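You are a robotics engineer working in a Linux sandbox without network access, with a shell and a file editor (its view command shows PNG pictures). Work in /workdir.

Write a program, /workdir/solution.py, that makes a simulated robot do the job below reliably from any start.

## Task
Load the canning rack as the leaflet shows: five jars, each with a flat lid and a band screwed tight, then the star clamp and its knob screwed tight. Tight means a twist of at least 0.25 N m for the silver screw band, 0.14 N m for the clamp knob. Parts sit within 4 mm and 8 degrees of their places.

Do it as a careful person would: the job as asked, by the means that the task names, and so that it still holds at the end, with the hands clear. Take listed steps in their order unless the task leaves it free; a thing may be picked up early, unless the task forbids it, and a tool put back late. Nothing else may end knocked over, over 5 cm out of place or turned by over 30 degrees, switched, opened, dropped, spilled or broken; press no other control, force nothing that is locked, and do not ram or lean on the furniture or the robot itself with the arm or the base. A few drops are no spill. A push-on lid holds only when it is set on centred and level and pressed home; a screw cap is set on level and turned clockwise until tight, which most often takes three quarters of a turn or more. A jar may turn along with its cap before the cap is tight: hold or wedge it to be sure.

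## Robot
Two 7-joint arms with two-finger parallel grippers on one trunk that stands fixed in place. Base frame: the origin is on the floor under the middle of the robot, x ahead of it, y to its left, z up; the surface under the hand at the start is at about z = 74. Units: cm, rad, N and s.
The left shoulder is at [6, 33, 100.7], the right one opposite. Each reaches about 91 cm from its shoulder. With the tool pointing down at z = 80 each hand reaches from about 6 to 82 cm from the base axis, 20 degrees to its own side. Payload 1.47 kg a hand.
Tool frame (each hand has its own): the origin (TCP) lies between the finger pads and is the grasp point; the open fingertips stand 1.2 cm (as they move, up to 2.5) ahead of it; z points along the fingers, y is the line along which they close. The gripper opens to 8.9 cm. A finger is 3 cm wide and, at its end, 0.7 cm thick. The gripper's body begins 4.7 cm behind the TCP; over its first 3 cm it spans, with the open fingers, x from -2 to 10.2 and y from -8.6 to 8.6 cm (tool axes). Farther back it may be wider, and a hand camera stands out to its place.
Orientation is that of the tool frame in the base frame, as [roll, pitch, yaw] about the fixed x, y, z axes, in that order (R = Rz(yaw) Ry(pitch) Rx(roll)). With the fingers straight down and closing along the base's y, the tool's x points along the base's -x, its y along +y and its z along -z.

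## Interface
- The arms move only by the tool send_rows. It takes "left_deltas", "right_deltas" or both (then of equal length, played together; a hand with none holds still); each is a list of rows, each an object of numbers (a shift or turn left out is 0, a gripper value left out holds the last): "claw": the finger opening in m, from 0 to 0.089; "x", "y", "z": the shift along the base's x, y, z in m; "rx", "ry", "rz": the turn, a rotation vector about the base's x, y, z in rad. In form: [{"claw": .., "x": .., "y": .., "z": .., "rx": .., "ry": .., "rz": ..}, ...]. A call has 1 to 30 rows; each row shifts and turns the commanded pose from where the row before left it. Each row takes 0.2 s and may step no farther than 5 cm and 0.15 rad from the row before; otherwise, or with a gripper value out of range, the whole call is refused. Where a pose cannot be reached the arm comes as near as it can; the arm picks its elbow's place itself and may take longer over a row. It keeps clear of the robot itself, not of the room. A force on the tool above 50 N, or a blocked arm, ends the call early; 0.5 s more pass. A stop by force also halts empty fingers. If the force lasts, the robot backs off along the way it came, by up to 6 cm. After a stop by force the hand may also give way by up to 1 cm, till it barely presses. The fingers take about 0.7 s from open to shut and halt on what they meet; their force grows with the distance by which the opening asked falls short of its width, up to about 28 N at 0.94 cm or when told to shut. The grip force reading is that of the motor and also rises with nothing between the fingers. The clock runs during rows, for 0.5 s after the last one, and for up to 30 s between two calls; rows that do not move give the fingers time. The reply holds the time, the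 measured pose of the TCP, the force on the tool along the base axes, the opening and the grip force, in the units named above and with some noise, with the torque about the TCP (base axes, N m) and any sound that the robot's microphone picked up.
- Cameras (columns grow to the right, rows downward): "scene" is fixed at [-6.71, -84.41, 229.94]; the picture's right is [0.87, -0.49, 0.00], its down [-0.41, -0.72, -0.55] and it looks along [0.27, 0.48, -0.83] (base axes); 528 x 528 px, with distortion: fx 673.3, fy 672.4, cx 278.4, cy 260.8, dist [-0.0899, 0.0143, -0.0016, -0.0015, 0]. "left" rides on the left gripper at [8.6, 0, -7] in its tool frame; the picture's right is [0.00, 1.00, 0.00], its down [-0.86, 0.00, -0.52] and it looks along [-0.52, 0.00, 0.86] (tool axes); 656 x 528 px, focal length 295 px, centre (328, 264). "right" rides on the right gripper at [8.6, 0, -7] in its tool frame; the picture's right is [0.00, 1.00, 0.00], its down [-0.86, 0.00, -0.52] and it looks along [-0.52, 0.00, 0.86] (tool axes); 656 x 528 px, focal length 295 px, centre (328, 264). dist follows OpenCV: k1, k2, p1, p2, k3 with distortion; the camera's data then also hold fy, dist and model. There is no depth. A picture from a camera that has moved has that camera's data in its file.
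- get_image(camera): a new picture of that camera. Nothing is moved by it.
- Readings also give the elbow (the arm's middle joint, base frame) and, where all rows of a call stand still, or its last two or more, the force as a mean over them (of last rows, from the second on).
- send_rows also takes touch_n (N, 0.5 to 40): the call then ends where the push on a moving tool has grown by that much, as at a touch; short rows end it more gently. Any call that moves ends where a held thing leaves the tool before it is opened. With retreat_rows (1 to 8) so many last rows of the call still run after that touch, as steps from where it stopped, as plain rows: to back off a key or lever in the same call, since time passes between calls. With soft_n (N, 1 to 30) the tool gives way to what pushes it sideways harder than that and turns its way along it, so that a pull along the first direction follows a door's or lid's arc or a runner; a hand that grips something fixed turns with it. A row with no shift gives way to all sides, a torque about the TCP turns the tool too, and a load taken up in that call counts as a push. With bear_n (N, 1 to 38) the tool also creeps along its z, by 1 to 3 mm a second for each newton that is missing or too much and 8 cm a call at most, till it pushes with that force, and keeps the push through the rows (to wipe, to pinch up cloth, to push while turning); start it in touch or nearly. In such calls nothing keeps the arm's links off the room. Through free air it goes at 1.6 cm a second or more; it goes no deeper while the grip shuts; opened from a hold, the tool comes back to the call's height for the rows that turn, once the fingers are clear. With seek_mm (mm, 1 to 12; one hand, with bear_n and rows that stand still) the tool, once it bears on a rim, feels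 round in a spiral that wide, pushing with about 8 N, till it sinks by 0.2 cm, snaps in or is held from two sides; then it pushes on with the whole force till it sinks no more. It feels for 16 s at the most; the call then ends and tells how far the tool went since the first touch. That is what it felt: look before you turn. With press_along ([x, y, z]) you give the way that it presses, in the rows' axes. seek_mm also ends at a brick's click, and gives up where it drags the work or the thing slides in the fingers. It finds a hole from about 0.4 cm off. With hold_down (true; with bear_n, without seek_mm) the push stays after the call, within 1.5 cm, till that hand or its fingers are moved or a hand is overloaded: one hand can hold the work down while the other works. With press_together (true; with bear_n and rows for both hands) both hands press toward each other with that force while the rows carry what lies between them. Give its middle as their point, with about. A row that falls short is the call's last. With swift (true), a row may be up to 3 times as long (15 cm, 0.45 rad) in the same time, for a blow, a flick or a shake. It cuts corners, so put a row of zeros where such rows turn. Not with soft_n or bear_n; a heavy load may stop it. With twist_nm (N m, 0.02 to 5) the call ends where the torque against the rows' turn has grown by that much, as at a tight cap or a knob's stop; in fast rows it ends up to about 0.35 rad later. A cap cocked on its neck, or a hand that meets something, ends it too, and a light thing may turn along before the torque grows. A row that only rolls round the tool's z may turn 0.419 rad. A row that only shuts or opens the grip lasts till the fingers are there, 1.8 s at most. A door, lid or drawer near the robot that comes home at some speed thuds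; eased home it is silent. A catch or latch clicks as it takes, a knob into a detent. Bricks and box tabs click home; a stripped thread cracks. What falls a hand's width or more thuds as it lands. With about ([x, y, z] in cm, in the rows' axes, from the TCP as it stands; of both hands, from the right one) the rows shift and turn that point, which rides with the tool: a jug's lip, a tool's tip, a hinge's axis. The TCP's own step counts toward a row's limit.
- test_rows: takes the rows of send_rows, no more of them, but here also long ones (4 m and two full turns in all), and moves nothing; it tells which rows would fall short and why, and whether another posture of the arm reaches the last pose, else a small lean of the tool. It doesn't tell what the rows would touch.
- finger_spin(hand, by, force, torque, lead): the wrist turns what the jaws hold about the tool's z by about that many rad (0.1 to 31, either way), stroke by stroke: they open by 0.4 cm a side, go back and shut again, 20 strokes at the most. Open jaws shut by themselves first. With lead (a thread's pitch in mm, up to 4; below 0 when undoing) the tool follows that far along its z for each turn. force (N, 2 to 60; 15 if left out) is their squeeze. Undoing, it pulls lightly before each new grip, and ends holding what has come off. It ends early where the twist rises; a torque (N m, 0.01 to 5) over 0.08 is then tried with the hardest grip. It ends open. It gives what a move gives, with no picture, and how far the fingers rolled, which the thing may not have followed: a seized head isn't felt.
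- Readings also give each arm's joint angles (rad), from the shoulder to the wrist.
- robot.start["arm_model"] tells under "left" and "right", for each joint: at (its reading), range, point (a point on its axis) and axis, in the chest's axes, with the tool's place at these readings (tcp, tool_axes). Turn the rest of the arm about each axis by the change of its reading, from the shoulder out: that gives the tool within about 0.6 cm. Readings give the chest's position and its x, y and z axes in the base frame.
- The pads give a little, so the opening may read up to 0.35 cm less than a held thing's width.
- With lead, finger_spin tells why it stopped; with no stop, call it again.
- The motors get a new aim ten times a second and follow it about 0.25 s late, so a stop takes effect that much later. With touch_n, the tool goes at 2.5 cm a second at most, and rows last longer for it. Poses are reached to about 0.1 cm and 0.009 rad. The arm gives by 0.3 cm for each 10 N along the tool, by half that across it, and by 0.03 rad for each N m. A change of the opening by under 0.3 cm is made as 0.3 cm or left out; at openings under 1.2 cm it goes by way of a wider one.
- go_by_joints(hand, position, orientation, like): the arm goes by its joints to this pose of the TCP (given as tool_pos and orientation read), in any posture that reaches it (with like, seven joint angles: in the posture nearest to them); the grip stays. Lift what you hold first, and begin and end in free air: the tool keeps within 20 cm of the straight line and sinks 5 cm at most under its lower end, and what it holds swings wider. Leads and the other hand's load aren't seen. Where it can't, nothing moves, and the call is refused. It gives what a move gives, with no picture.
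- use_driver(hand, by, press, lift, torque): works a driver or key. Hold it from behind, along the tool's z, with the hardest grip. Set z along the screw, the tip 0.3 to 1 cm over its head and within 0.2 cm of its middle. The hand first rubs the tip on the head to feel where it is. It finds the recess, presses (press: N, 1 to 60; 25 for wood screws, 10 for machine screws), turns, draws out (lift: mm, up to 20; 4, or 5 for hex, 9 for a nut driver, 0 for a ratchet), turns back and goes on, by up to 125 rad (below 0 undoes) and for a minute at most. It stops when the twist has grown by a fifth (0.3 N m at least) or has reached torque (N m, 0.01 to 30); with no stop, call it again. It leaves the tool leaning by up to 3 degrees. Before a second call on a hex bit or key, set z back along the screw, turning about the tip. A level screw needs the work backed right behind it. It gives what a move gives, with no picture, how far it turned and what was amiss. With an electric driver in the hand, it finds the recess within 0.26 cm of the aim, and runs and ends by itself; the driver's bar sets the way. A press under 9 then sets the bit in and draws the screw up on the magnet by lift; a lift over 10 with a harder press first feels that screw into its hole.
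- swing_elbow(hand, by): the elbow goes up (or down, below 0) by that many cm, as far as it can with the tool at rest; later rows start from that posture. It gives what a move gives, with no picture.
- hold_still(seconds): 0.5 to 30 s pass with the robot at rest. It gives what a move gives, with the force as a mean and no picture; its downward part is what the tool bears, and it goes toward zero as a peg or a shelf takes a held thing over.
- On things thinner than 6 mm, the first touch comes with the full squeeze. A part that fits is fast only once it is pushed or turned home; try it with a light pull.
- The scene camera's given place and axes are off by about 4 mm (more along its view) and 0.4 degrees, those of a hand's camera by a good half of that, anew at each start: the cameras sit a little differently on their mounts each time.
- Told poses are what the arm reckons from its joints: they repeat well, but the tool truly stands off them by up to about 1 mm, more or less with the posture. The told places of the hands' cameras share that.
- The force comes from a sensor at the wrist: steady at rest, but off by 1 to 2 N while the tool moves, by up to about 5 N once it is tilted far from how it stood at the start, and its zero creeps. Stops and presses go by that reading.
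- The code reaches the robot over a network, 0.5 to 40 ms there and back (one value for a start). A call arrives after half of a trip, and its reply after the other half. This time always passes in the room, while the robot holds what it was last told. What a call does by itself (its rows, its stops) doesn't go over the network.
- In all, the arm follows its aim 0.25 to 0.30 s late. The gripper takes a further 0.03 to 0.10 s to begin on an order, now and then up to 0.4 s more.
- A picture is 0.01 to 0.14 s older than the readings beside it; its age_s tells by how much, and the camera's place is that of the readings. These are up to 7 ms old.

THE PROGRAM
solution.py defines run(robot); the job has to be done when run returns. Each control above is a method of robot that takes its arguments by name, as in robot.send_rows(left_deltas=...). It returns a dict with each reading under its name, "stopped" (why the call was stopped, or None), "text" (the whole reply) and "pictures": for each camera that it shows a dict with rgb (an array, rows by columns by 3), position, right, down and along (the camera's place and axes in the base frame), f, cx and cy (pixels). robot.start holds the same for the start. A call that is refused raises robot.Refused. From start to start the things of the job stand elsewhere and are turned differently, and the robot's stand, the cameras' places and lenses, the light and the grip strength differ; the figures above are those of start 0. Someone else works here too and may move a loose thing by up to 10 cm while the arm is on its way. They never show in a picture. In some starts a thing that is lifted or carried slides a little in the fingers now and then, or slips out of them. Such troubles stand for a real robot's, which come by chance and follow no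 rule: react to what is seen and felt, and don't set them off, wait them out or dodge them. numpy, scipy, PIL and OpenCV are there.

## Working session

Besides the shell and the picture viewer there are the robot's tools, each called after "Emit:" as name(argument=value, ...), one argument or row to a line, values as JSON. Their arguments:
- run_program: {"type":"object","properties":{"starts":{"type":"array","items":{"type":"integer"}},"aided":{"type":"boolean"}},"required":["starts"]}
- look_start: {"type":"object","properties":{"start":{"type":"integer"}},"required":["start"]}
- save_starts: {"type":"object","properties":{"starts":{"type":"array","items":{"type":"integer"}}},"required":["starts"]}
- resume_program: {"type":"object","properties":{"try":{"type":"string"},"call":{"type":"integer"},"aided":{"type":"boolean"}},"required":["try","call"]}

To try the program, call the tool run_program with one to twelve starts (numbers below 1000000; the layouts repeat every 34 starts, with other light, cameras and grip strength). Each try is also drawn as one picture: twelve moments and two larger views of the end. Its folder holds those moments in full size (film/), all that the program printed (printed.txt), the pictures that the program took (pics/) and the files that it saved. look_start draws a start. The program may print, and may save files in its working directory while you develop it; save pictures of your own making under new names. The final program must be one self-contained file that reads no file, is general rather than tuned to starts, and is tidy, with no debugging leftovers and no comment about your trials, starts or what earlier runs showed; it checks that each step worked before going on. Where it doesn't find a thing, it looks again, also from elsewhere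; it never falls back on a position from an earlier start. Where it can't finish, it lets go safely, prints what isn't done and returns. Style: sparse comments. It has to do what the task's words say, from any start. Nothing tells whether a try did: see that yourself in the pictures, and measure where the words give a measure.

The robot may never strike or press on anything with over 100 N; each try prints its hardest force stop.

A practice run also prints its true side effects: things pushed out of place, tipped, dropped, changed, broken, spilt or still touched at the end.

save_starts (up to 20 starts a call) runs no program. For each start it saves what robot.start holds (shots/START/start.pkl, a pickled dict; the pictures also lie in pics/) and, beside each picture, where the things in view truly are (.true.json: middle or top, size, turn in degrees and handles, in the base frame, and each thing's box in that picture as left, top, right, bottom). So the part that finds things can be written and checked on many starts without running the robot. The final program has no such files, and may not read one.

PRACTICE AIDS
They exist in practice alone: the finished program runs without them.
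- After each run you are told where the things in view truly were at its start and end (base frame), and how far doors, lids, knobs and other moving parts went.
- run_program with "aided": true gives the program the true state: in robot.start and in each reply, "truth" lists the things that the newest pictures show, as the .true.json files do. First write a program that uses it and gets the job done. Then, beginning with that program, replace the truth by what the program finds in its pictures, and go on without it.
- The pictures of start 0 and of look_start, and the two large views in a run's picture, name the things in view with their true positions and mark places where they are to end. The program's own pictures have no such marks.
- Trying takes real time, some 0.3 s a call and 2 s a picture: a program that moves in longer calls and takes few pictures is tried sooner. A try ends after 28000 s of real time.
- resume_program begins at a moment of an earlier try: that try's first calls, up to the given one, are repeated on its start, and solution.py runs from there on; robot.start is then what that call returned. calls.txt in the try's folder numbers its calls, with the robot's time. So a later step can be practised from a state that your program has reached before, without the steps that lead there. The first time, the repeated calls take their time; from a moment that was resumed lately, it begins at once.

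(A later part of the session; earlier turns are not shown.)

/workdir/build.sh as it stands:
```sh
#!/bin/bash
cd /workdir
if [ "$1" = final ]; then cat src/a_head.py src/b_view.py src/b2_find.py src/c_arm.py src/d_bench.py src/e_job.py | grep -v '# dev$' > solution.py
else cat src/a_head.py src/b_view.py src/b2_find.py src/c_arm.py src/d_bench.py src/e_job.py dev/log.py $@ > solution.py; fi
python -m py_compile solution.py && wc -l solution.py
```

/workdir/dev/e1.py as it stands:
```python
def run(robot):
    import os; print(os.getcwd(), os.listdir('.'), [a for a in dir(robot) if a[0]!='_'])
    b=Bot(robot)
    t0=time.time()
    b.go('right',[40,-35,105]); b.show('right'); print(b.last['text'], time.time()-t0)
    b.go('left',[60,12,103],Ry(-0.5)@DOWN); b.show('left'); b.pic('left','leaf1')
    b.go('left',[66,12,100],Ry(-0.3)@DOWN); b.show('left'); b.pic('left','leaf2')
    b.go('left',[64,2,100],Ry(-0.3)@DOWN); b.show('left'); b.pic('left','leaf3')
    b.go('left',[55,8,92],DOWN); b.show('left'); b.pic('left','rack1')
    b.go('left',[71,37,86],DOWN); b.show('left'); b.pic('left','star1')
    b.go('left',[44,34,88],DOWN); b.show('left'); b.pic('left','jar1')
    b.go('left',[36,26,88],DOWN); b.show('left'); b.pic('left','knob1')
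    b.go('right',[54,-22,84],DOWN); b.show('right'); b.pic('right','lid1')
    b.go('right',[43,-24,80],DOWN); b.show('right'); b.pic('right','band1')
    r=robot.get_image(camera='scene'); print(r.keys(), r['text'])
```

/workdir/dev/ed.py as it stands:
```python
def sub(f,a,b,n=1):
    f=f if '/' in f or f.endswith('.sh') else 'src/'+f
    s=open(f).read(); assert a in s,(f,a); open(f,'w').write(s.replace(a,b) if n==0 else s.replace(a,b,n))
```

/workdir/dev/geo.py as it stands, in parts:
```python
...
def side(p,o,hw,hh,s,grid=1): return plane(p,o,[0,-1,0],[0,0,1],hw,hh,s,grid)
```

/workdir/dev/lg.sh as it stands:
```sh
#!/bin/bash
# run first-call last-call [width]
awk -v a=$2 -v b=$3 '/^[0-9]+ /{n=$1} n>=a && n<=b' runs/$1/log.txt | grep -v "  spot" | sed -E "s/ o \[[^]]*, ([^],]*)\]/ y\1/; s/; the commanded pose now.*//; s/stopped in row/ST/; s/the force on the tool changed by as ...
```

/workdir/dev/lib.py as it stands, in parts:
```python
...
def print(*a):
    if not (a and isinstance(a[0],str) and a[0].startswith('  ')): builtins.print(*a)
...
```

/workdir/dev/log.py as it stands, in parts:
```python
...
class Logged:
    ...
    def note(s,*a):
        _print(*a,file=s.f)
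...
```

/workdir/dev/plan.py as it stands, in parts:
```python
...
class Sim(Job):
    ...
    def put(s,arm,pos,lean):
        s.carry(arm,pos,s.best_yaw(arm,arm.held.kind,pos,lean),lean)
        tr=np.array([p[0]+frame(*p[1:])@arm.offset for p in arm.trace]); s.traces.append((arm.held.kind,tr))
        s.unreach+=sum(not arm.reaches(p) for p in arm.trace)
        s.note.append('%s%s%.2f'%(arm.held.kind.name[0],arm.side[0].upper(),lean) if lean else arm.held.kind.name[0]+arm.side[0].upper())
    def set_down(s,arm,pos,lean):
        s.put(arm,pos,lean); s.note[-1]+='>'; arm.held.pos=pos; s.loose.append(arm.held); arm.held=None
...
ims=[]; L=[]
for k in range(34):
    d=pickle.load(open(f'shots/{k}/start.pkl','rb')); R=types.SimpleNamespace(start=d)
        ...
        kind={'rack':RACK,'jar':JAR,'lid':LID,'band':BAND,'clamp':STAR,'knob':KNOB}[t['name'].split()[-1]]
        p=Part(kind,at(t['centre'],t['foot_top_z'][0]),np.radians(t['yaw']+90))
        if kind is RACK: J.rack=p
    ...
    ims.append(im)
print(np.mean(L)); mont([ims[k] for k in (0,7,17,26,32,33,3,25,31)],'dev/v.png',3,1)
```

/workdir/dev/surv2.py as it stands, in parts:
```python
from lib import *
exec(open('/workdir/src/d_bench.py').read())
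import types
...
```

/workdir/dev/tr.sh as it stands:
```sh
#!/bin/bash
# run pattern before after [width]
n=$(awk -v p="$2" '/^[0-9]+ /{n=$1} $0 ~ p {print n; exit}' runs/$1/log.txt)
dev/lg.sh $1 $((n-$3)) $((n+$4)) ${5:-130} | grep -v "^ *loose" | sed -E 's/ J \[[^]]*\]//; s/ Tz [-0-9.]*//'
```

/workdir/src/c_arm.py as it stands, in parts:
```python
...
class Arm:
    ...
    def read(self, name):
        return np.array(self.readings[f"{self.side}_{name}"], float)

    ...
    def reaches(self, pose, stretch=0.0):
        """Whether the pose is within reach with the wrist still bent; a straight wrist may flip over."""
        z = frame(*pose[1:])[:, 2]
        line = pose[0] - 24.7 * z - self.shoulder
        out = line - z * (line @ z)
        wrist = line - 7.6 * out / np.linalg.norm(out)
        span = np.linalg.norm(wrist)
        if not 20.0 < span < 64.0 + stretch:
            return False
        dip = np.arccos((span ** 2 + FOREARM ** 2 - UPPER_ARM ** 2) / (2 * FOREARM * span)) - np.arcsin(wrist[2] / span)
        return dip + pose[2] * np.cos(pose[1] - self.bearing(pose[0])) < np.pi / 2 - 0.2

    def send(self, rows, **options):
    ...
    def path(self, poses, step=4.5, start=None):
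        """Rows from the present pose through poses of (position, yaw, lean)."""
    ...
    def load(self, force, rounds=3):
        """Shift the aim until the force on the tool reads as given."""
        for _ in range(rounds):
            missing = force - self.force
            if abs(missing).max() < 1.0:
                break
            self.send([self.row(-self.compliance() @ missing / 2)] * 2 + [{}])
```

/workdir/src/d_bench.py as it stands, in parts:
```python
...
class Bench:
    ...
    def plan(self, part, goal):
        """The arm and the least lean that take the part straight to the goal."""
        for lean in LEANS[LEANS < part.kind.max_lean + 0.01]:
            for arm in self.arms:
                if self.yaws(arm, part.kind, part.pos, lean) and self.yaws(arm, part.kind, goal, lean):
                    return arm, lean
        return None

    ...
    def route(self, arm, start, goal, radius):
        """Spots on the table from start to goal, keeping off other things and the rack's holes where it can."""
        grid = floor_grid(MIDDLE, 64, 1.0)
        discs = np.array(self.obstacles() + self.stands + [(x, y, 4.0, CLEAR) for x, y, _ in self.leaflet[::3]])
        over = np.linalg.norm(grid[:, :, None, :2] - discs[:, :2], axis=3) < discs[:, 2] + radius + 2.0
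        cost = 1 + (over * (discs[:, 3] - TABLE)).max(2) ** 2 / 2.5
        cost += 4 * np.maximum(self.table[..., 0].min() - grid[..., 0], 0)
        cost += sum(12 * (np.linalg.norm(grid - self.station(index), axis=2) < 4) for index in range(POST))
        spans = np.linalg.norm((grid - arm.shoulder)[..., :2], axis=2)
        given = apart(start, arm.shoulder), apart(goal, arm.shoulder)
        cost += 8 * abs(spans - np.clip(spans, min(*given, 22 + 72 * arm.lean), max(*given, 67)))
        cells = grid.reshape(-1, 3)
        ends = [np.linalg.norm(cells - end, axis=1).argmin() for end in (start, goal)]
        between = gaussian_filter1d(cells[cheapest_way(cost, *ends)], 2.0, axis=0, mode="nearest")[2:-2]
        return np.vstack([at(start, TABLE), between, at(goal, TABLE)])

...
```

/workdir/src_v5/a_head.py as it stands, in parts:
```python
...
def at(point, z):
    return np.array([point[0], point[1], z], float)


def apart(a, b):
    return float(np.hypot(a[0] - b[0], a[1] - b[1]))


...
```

View /workdir/dev/v.png

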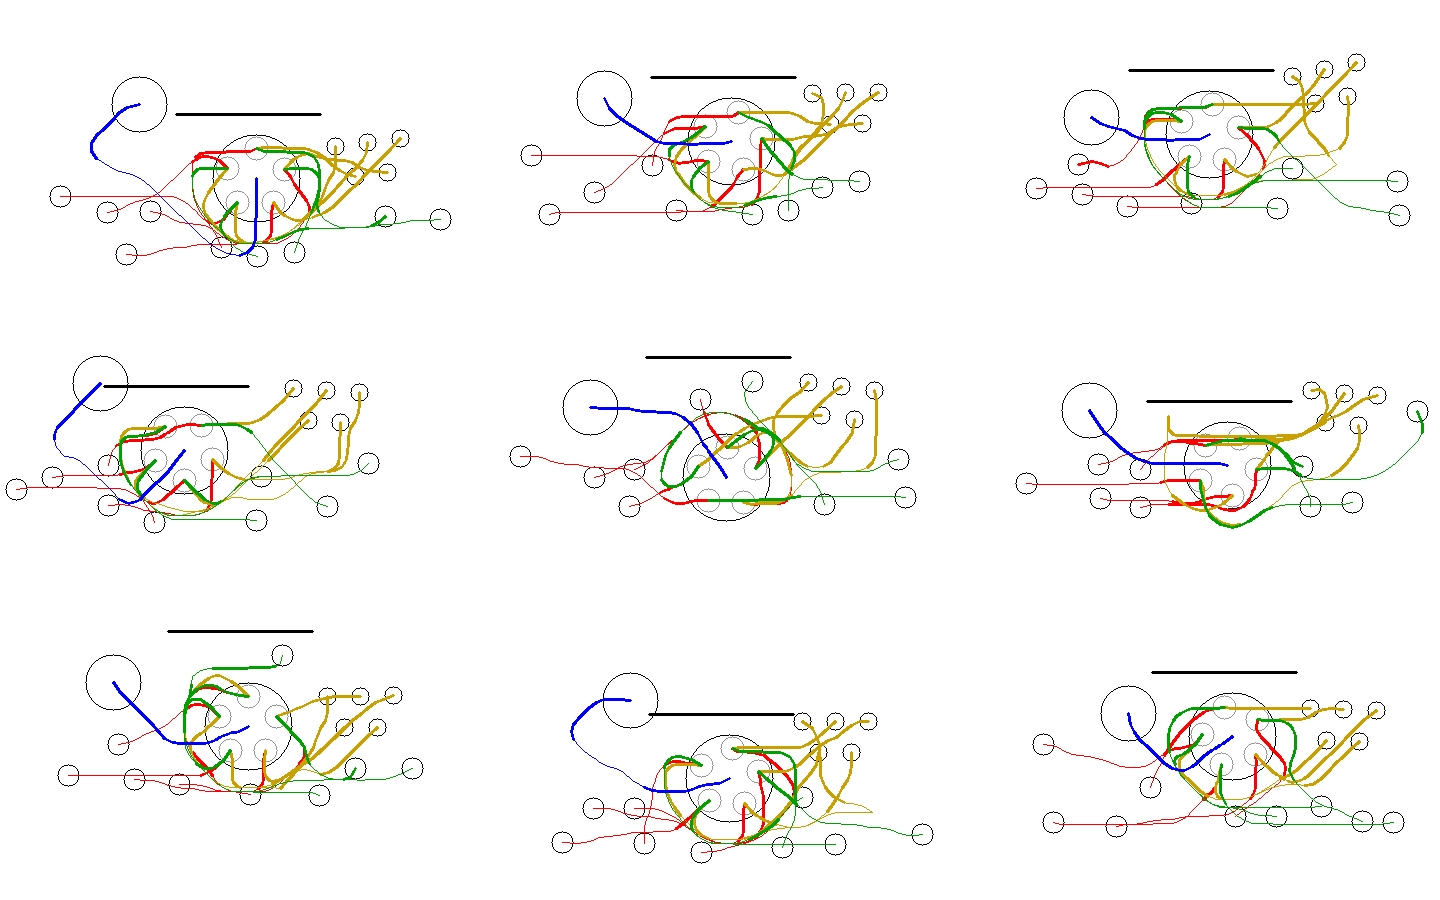

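```bash
cd /workdir && python - <<'E'
import sys; sys.path.insert(0,'dev')
from ed import sub
sub('c_arm.py','< np.pi / 2 - 0.2\n','< 1.25\n')
E
cat > dev/rmin.py <<'E'
from lib import *
import types
d=pickle.load(open('shots/0/start.pkl','rb')); R=types.SimpleNamespace(start=d); a=Arm(R,'left',d)
for lean in np.arange(0,0.8,0.05):
    o=[]
    for z in (76.7,78,84,90):
        r=[r for r in range(15,100) if a.reaches((np.array([6+r,33,z]),0,lean))]
        gaps=[x for x,y in zip(r[1:],r) if x-y>1]
        o.append((gaps[-1] if gaps else r[0],r[-1]))
    print('%.2f'%lean,o)
E
python dev/rmin.py
```

```text
0.00 [(28, 71), (28, 71), (26, 71), (22, 70)]
0.05 [(29, 72), (29, 72), (28, 72), (24, 71)]
0.10 [(31, 74), (30, 74), (29, 73), (26, 72)]
0.15 [(32, 75), (32, 75), (31, 74), (27, 73)]
0.20 [(37, 76), (33, 76), (32, 76), (29, 75)]
0.25 [(44, 77), (40, 77), (33, 77), (30, 76)]
0.30 [(50, 78), (48, 78), (35, 78), (32, 77)]
0.35 [(55, 79), (54, 79), (36, 79), (33, 78)]
0.40 [(60, 80), (59, 80), (45, 80), (35, 79)]
0.45 [(65, 81), (63, 81), (54, 81), (36, 81)]
0.50 [(68, 82), (67, 82), (61, 82), (38, 82)]
0.55 [(72, 83), (71, 83), (66, 83), (54, 83)]
0.60 [(75, 83), (75, 83), (70, 84), (62, 83)]
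0.65 [(78, 84), (78, 84), (74, 84), (68, 84)]
0.70 [(81, 84), (80, 85), (78, 85), (73, 85)]
0.75 [(83, 85), (83, 85), (81, 86), (77, 86)]
```

```bash
cd /workdir && python - <<'E'
import sys; sys.path.insert(0,'dev')
from ed import sub
sub('d_bench.py','22 + 72 * arm.lean','22 + 90 * arm.lean')
s=open('dev/plan.py').read()
s=s.replace("for k in range(34):","import os\nDX=float(os.environ.get('DX',0)); KS=eval(os.environ.get('KS','range(34)'))\nfor k in KS:").replace("at(t['centre'],t['foot_top_z'][0])","at(t['centre'],t['foot_top_z'][0])+[DX,0,0]").replace("[ims[k] for k in (0,7,17,26,32,33,3,25,31)]","ims[:9]")
s=s.replace("if lean else arm.held.kind.name[0]+arm.side[0].upper())","if lean else arm.held.kind.name[0]+arm.side[0].upper())\n        if lean>0.28: s.note[-1]+='[%d..%d]'%(min(apart(p[0],arm.shoulder) for p in arm.trace),apart(arm.trace[-1][0],arm.shoulder))")
open('dev/plan.py','w').write(s)
E
ls shots | wc -l; K="(3,20,25,26,33,32,17,9,7,24,28)"; (DX=2 KS=$K python dev/plan.py > dev/p_a.txt 2>&1 &  DX=-2 KS=$K python dev/plan.py > dev/p_b.txt 2>&1; wait); KS=$K python dev/plan.py; cat dev/p_a.txt dev/p_b.txt
```

```text
54
3 jL0.05 jL jL jL jL lL0.25 lR0.05> lL lR0.10 lR0.10 lR bL0.05 bL bR0.10 bL0.55[72..72]> bL0.10 sL0.05 holes 0 high 78.8 unreach 0 5s
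20 jL jL jL jL jL lR0.25 lR0.25 lR lR lR bL bL bL bR0.35[52..52]> bL sL holes 0 high 78.8 unreach 0 5s
25 jL jL jL jL jL lL lR lR lR lL0.40[64..69]> lR bL bL bL bR sL0.60[45..45]> sL holes 0 high 78.8 unreach 0 5s
26 jL jL jL jL jL lL0.10 lL0.25 lL0.30[60..60] lR0.20 lR0.15 bL bL bL bL0.15 sL0.55[56..56]> sL holes 1 high 78.8 unreach 0 5s
33 jL jL jL jL jL lR lR lR lR lR0.55[70..81]> lL0.30[49..51] bL bL bR bR sL holes 1 high 78.8 unreach 4 5s
32 jL jL jL jL jL lR0.05 lR lR lR0.05 lR0.20 bL bR bR bL0.30[73..73]> bL0.15 sL holes 0 high 78.8 unreach 0 4s
17 jL jL jL jL jL lR0.30[51..51]> lL0.20 lR0.30[67..77] lR0.05 lR0.20 lR0.25 bL bL bR0.05 bR sL holes 0 high 79.4 unreach 0 7s
9 jL jL jL jL jL lL0.30[67..67] lR0.30[63..63]> lL lR0.20 lR0.20 lR0.25 bL bL bR0.20 bL0.20 sL0.05 holes 0 high 78.8 unreach 0 5s
7 jL jL jL jL jL lR0.30[53..76] lR0.20 lR lR lR bL bL bL bR sL holes 1 high 78.8 unreach 0 4s
24 jL jL jL jL jL lL0.20 lR0.20> lL lR0.30[71..77] lR0.25 lR0.10 bL bL bL bR> bL0.15 sL holes 0 high 78.8 unreach 0 7s
28 jL jL jL jL jL lL lL0.20 lL0.20 lR0.30[64..77] lR0.15 bL bL bL bL0.05 sL holes 0 high 78.8 unreach 0 5s
49.85595779026555
3 jL0.15 jL0.05 jL jL jL lL0.30[49..72] lR0.10> lL lR0.15 lR0.15 lR bL0.15 bL0.05 bR0.15 bL0.70[73..73]> bL0.20 sL0.15 holes 0 high 78.8 unreach 0 9s
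20 jL jL jL jL jL lR0.30[54..77] lR0.30[64..76] lR lR0.05 lR0.10 bL bL bL bR0.40[53..53]> bL sL holes 0 high 78.8 unreach 0 7s
25 jL jL jL jL jL lL0.05 lR lR lR lL0.40[65..71]> lR bL bL bL bR sL0.65[47..47]> sL holes 0 high 78.8 unreach 0 8s
26 jL jL jL jL jL lL0.15 lL0.30[48..52] lR0.30[74..75]> lL lR0.25 lR0.20 bL bL bL bL0.20 sL0.55[58..58]> sL holes 1 high 78.8 unreach 0 8s
33 jL jL jL jL jL lR0.10 lR lR lR0.05 lR0.60[71..82]> lL bL bL bR bR sL holes 1 high 78.8 unreach 3 7s
32 jL jL jL jL jL lR0.10 lR0.05 lR0.05 lR0.15 lR0.25 bL bR0.05 bR bL0.35[74..74]> bL0.20 sL holes 1 high 78.8 unreach 0 6s
17 jL0.05 jL jL jL jL lR0.30[53..53]> lL0.25 lR> lL0.25 lR0.10 lR0.30[67..70] lR0.30[58..65] bL bL0.05 bR0.10 bR0.05 sL holes 0 high 79.4 unreach 0 7s
9 jL jL jL jL jL lR0.35[64..64]> lL lR0.05> lL lR0.30[72..76] lR0.30[56..76] lR0.30[65..71] bL bL bL0.20 bR> bL0.20 sL0.10 holes 0 high 78.8 unreach 0 7s
7 jL jL jL jL jL lR0.15> lL lR0.25 lR0.05 lR lR0.05 bL bL bL bR sL holes 1 high 78.8 unreach 0 7s
24 jL jL jL jL jL0.10 lL0.25 lR0.30[62..62]> lL lR0.20> lL lR0.30[55..76] lR0.15 bL bL bL bR> bL0.20 sL holes 0 high 78.8 unreach 0 6s
28 jL0.05 jL jL jL jL lL0.05 lL0.25 lL0.25 lR0.10> lL lR0.20 bL0.05 bL bL bL0.10 sL holes 0 high 78.8 unreach 0 4s
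48.419150357460374
3 jL jL jL jL jL lL0.20 lR> lL lR lR lR bL bL bR bL0.50[70..70]> bL0.05 sL holes 0 high 78.8 unreach 0 8s
20 jL jL jL jL jL lR0.20 lR0.15 lR lR lR bL bL bL bR0.25> bL sL holes 0 high 78.8 unreach 0 7s
25 jL jL jL jL jL lL lR lR lR lL0.40[63..68]> lL bL bL bL bR sL0.60[43..43]> sL holes 0 high 78.8 unreach 0 8s
26 jL jL jL jL jL lL0.05 lL0.20 lL0.20 lR0.15 lR0.10 bL bL bL bL0.10 sL0.55[54..54]> sL holes 1 high 78.8 unreach 0 5s
33 jL jL jL jL jL lR lR lR lR lR0.55[68..79]> lL0.30[49..49] bL bL bR bR sL holes 1 high 78.8 unreach 0 11s
32 jL jL jL jL jL lR lR lR lR lR0.10 bL bR bR bL0.20 sL holes 0 high 78.8 unreach 0 4s
17 jL jL jL jL jL lR0.30[54..76] lR0.25 lR lR0.15 lR0.15 bL bL bR bR sL holes 0 high 79.4 unreach 0 5s
9 jL jL jL jL jL lL0.25 lR0.20> lL lR0.15 lR0.15 lR0.15 bL bL bR0.15 bL0.15 sL holes 0 high 78.8 unreach 0 5s
7 jL jL jL jL jL lR0.20 lR0.15 lR lR lR bL bL bL bR sL holes 1 high 78.8 unreach 0 4s
24 jL jL jL jL jL lL0.10 lL0.25 lR0.25 lR0.15 lR bL bL bL bR0.20 sL holes 0 high 78.8 unreach 0 5s
28 jL jL jL jL jL lL lL0.10 lL0.10 lL0.25 lR0.10 bL bL bL bL sL holes 0 high 78.8 unreach 0 4s
51.33367934086906
```

```bash
cd /workdir && ./build.sh && dev/tr.sh 035_start303 "binds on its" 26 6 | cut -c1-150
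```

```text
1308 solution.py
231 l t423 n1 p [64.68,8.22,90.47] y-0.398 F [-0.6,0.1,0.0] g 6.85 0.0 
232 l t425 n10 p [39.58,-3.09,90.05] y-0.817 F [-0.3,-0.2,-0.1] g 6.85 0.1 
233 PIC left inspect band
 measure band [42.74 -7.12 74. ] [-0.16 -0.39] yaw 0.000 sup 1.00 scale -0.019
234 l t427 n7 p [42.71,-7.18,78.59] y-0.825 F [-0.4,0.0,-0.1] g 6.85 0.0 
235 PIC left hover band
 measure band [42.76 -7.09 74. ] [0.02 0.04] yaw 0.000 sup 1.00 scale -0.001
236 l t429 n5 {'touch_n': 4.0} p [42.77,-7.15,76.55] y-0.825 F [-0.4,0.0,-0.1] g 6.85 0.0 
237 l t430 n1 p [42.8,-7.13,76.54] y-0.825 F [-0.4,-0.3,0.2] g 5.45 16.4 
 held band [-0.03 -0.03 1.74] tilt 0 yaw -75.0 [42.8,-7.1,74.8]
238 l t432 n3 p [42.72,-7.17,77.75] y-0.826 F [-0.3,0.1,-0.1] g 5.45 16.0 
 held band [ 0. -0.09 1.75] tilt 1 yaw -75.0 [42.8,-7.1,76.0]
239 l t437 n21 p [67.09,18.7,81.92] y-0.498 F [-0.6,0.1,-0.3] g 5.45 16.6 
 held band [ 0.01 -0. 1.72] tilt 0 yaw -56.0 [67.1,18.7,80.2]
240 l t444 n12 {'touch_n': 5} p [70.4,5.87,86.32] y-0.396 F [-0.4,0.2,-0.4] g 5.45 15.8 
 held band [-0.01 -0.04 1.72] tilt 0 yaw -51.0 [70.4,5.9,84.6]
241 l t447 n19 {'touch_n': 3.0} p [70.41,5.87,84.4] y-0.398 F [-0.6,-0.1,-0.3] g 5.45 16.1 ST 13 (lef
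 held band [-0.02 -0.03 1.7 ] tilt 2 yaw -50.0 [70.4,5.9,82.7]
seek 0.76
242 l t465 n3 {'bear_n': 5,'seek_mm': 3,'press_along': [0,0,-1]} p [70.22,5.79,83.51] y-0.393 F [-1.4,1.5,4.5] g 5.45 15.6
 held band [ 0.05 -0.04 1.61] tilt 0 yaw -48.0 [70.3,5.8,81.9]
243 l t466 n3 p [70.2,5.71,83.53] y-0.373 F [-0.6,0.4,-1.6] g 5.45 15.8 
 held band [-0. 0.02 1.63] tilt 1 yaw -47.0 [70.2,5.7,81.9]
244 l t467 n3 p [70.2,5.71,83.52] y-0.372 F [-0.8,0.3,-0.8] g 5.45 15.5 
 held band [-0.01 0.02 1.62] tilt 1 yaw -47.0 [70.2,5.7,81.9]
245 l t469 n6 {'touch_n': 3.0} p [70.2,5.72,83.52] y-0.374 F [-0.5,0.3,-0.2] g 5.45 15.5 ST 3 (left h
 held band [-0. 0.02 1.62] tilt 1 yaw -47.0 [70.2,5.7,81.9]
lower band [-0.2 -0.18 -0.12] [-0.5 0.3 -0.2]
246 l t470 n1 p [70.2,5.72,83.52] y-0.374 F [-0.3,0.1,0.0] g 6.36 0.0 
247 l t474 n17 p [70.36,5.94,83.61] y1.398 F [-0.5,0.0,0.0] g 6.36 0.0 
248 l t475 n1 p [70.34,5.92,83.63] y1.396 F [-2.4,0.0,0.6] g 5.47 26.6 
 held band [-0.12 -0.02 1.73] tilt 1 yaw -48.0 [70.3,5.8,81.9]
249 l t476 n3 p [70.29,5.92,83.61] y1.398 F [-3.2,1.0,6.0] g 5.47 26.6 
 held band [-0.11 0.02 1.71] tilt 0 yaw -47.0 [70.3,5.8,81.9]
250 l t482 n29 {'twist_nm': 0.08} p [70.44,5.94,83.51] y-0.197 F [0.0,1.5,0.5] g 5.47 26.9 ST 15 (l
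 held lid [-0.17 -0.04 1.61] tilt 1 yaw -60.0 [70.3,6.0,81.9]
stroke [70.44 5.94 83.51] 1.6 [0. 1.5 0.5] [ 0.11 -0.02 -0.03] ST 15 (left hand): the torque grew by the amount asked; the command
251 l t483 n3 p [70.43,5.89,83.5] y-0.199 F [0.1,0.7,0.0] g 5.47 27.2 
 held lid [-0.17 -0.1 1.6 ] tilt 1 yaw -60.0 [70.3,6.0,81.9]
252 l t484 n1 p [70.53,5.9,83.5] y-0.199 F [-0.2,0.2,0.1] g 6.36 0.0 
253 l t488 n18 p [70.31,5.96,83.53] y-2.195 F [-0.3,0.3,-0.2] g 6.36 0.1 
254 l t490 n1 p [70.27,5.92,83.58] y-2.196 F [-0.6,0.3,0.1] g 5.56 26.8 
 held band [-0.08 0.03 1.78] tilt 0 yaw -139.0 [70.3,6.0,81.8]
255 l t491 n3 p [70.25,5.93,83.57] y-2.194 F [-0.2,0.0,5.8] g 5.56 26.6 
 held band [-0.08 0.01 1.77] tilt 0 yaw -139.0 [70.3,6.0,81.8]
256 l t496 n21 {'twist_nm': 0.5} p [70.32,5.95,83.69] y0.405 F [1.2,0.0,4.1] g 5.56 27.1 
 held band [-0.01 -0.06 1.79] tilt 0 yaw 10.0 [70.3,6.0,81.9]
stroke [70.32 5.95 83.69] -1.0 [1.2 0. 4.1] [ 0.04 -0.05 -0.02] None
257 l t497 n3 p [70.34,5.94,83.69] y0.405 F [0.0,0.4,0.4] g 5.56 26.5 
 held band [-0.01 -0.07 1.79] tilt 0 yaw 10.0 [70.3,6.0,81.9]
Trouble: the band binds on its thread
258 l t498 n1 p [70.34,5.94,83.69] y0.405 F [0.0,0.1,0.3] g 5.56 26.9 
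 held band [-0.01 -0.07 1.79] tilt 0 yaw 10.0 [70.3,6.0,81.9]
259 l t498 n1 p [70.34,5.94,83.69] y0.405 F [-0.5,0.2,0.1] g 6.96 0.0 
260 l t500 n5 p [70.34,5.94,89.96] y0.405 F [-0.3,0.0,0.2] g 6.96 0.0 
261 r t501 n1 p [35.0,-49.98,102.97] y-0.527 F [0.3,0.5,-0.2] g 5.8 0.1 
262 r t502 n2 p [35.0,-49.98,102.97] y-0.527 F [0.5,0.5,-0.1] g 5.8 0.0 
== band 0
263 l t504 n10 p [60.9,5.02,93.96] y-0.473 F [-0.2,-0.1,0.0] g 6.96 0.1 
```

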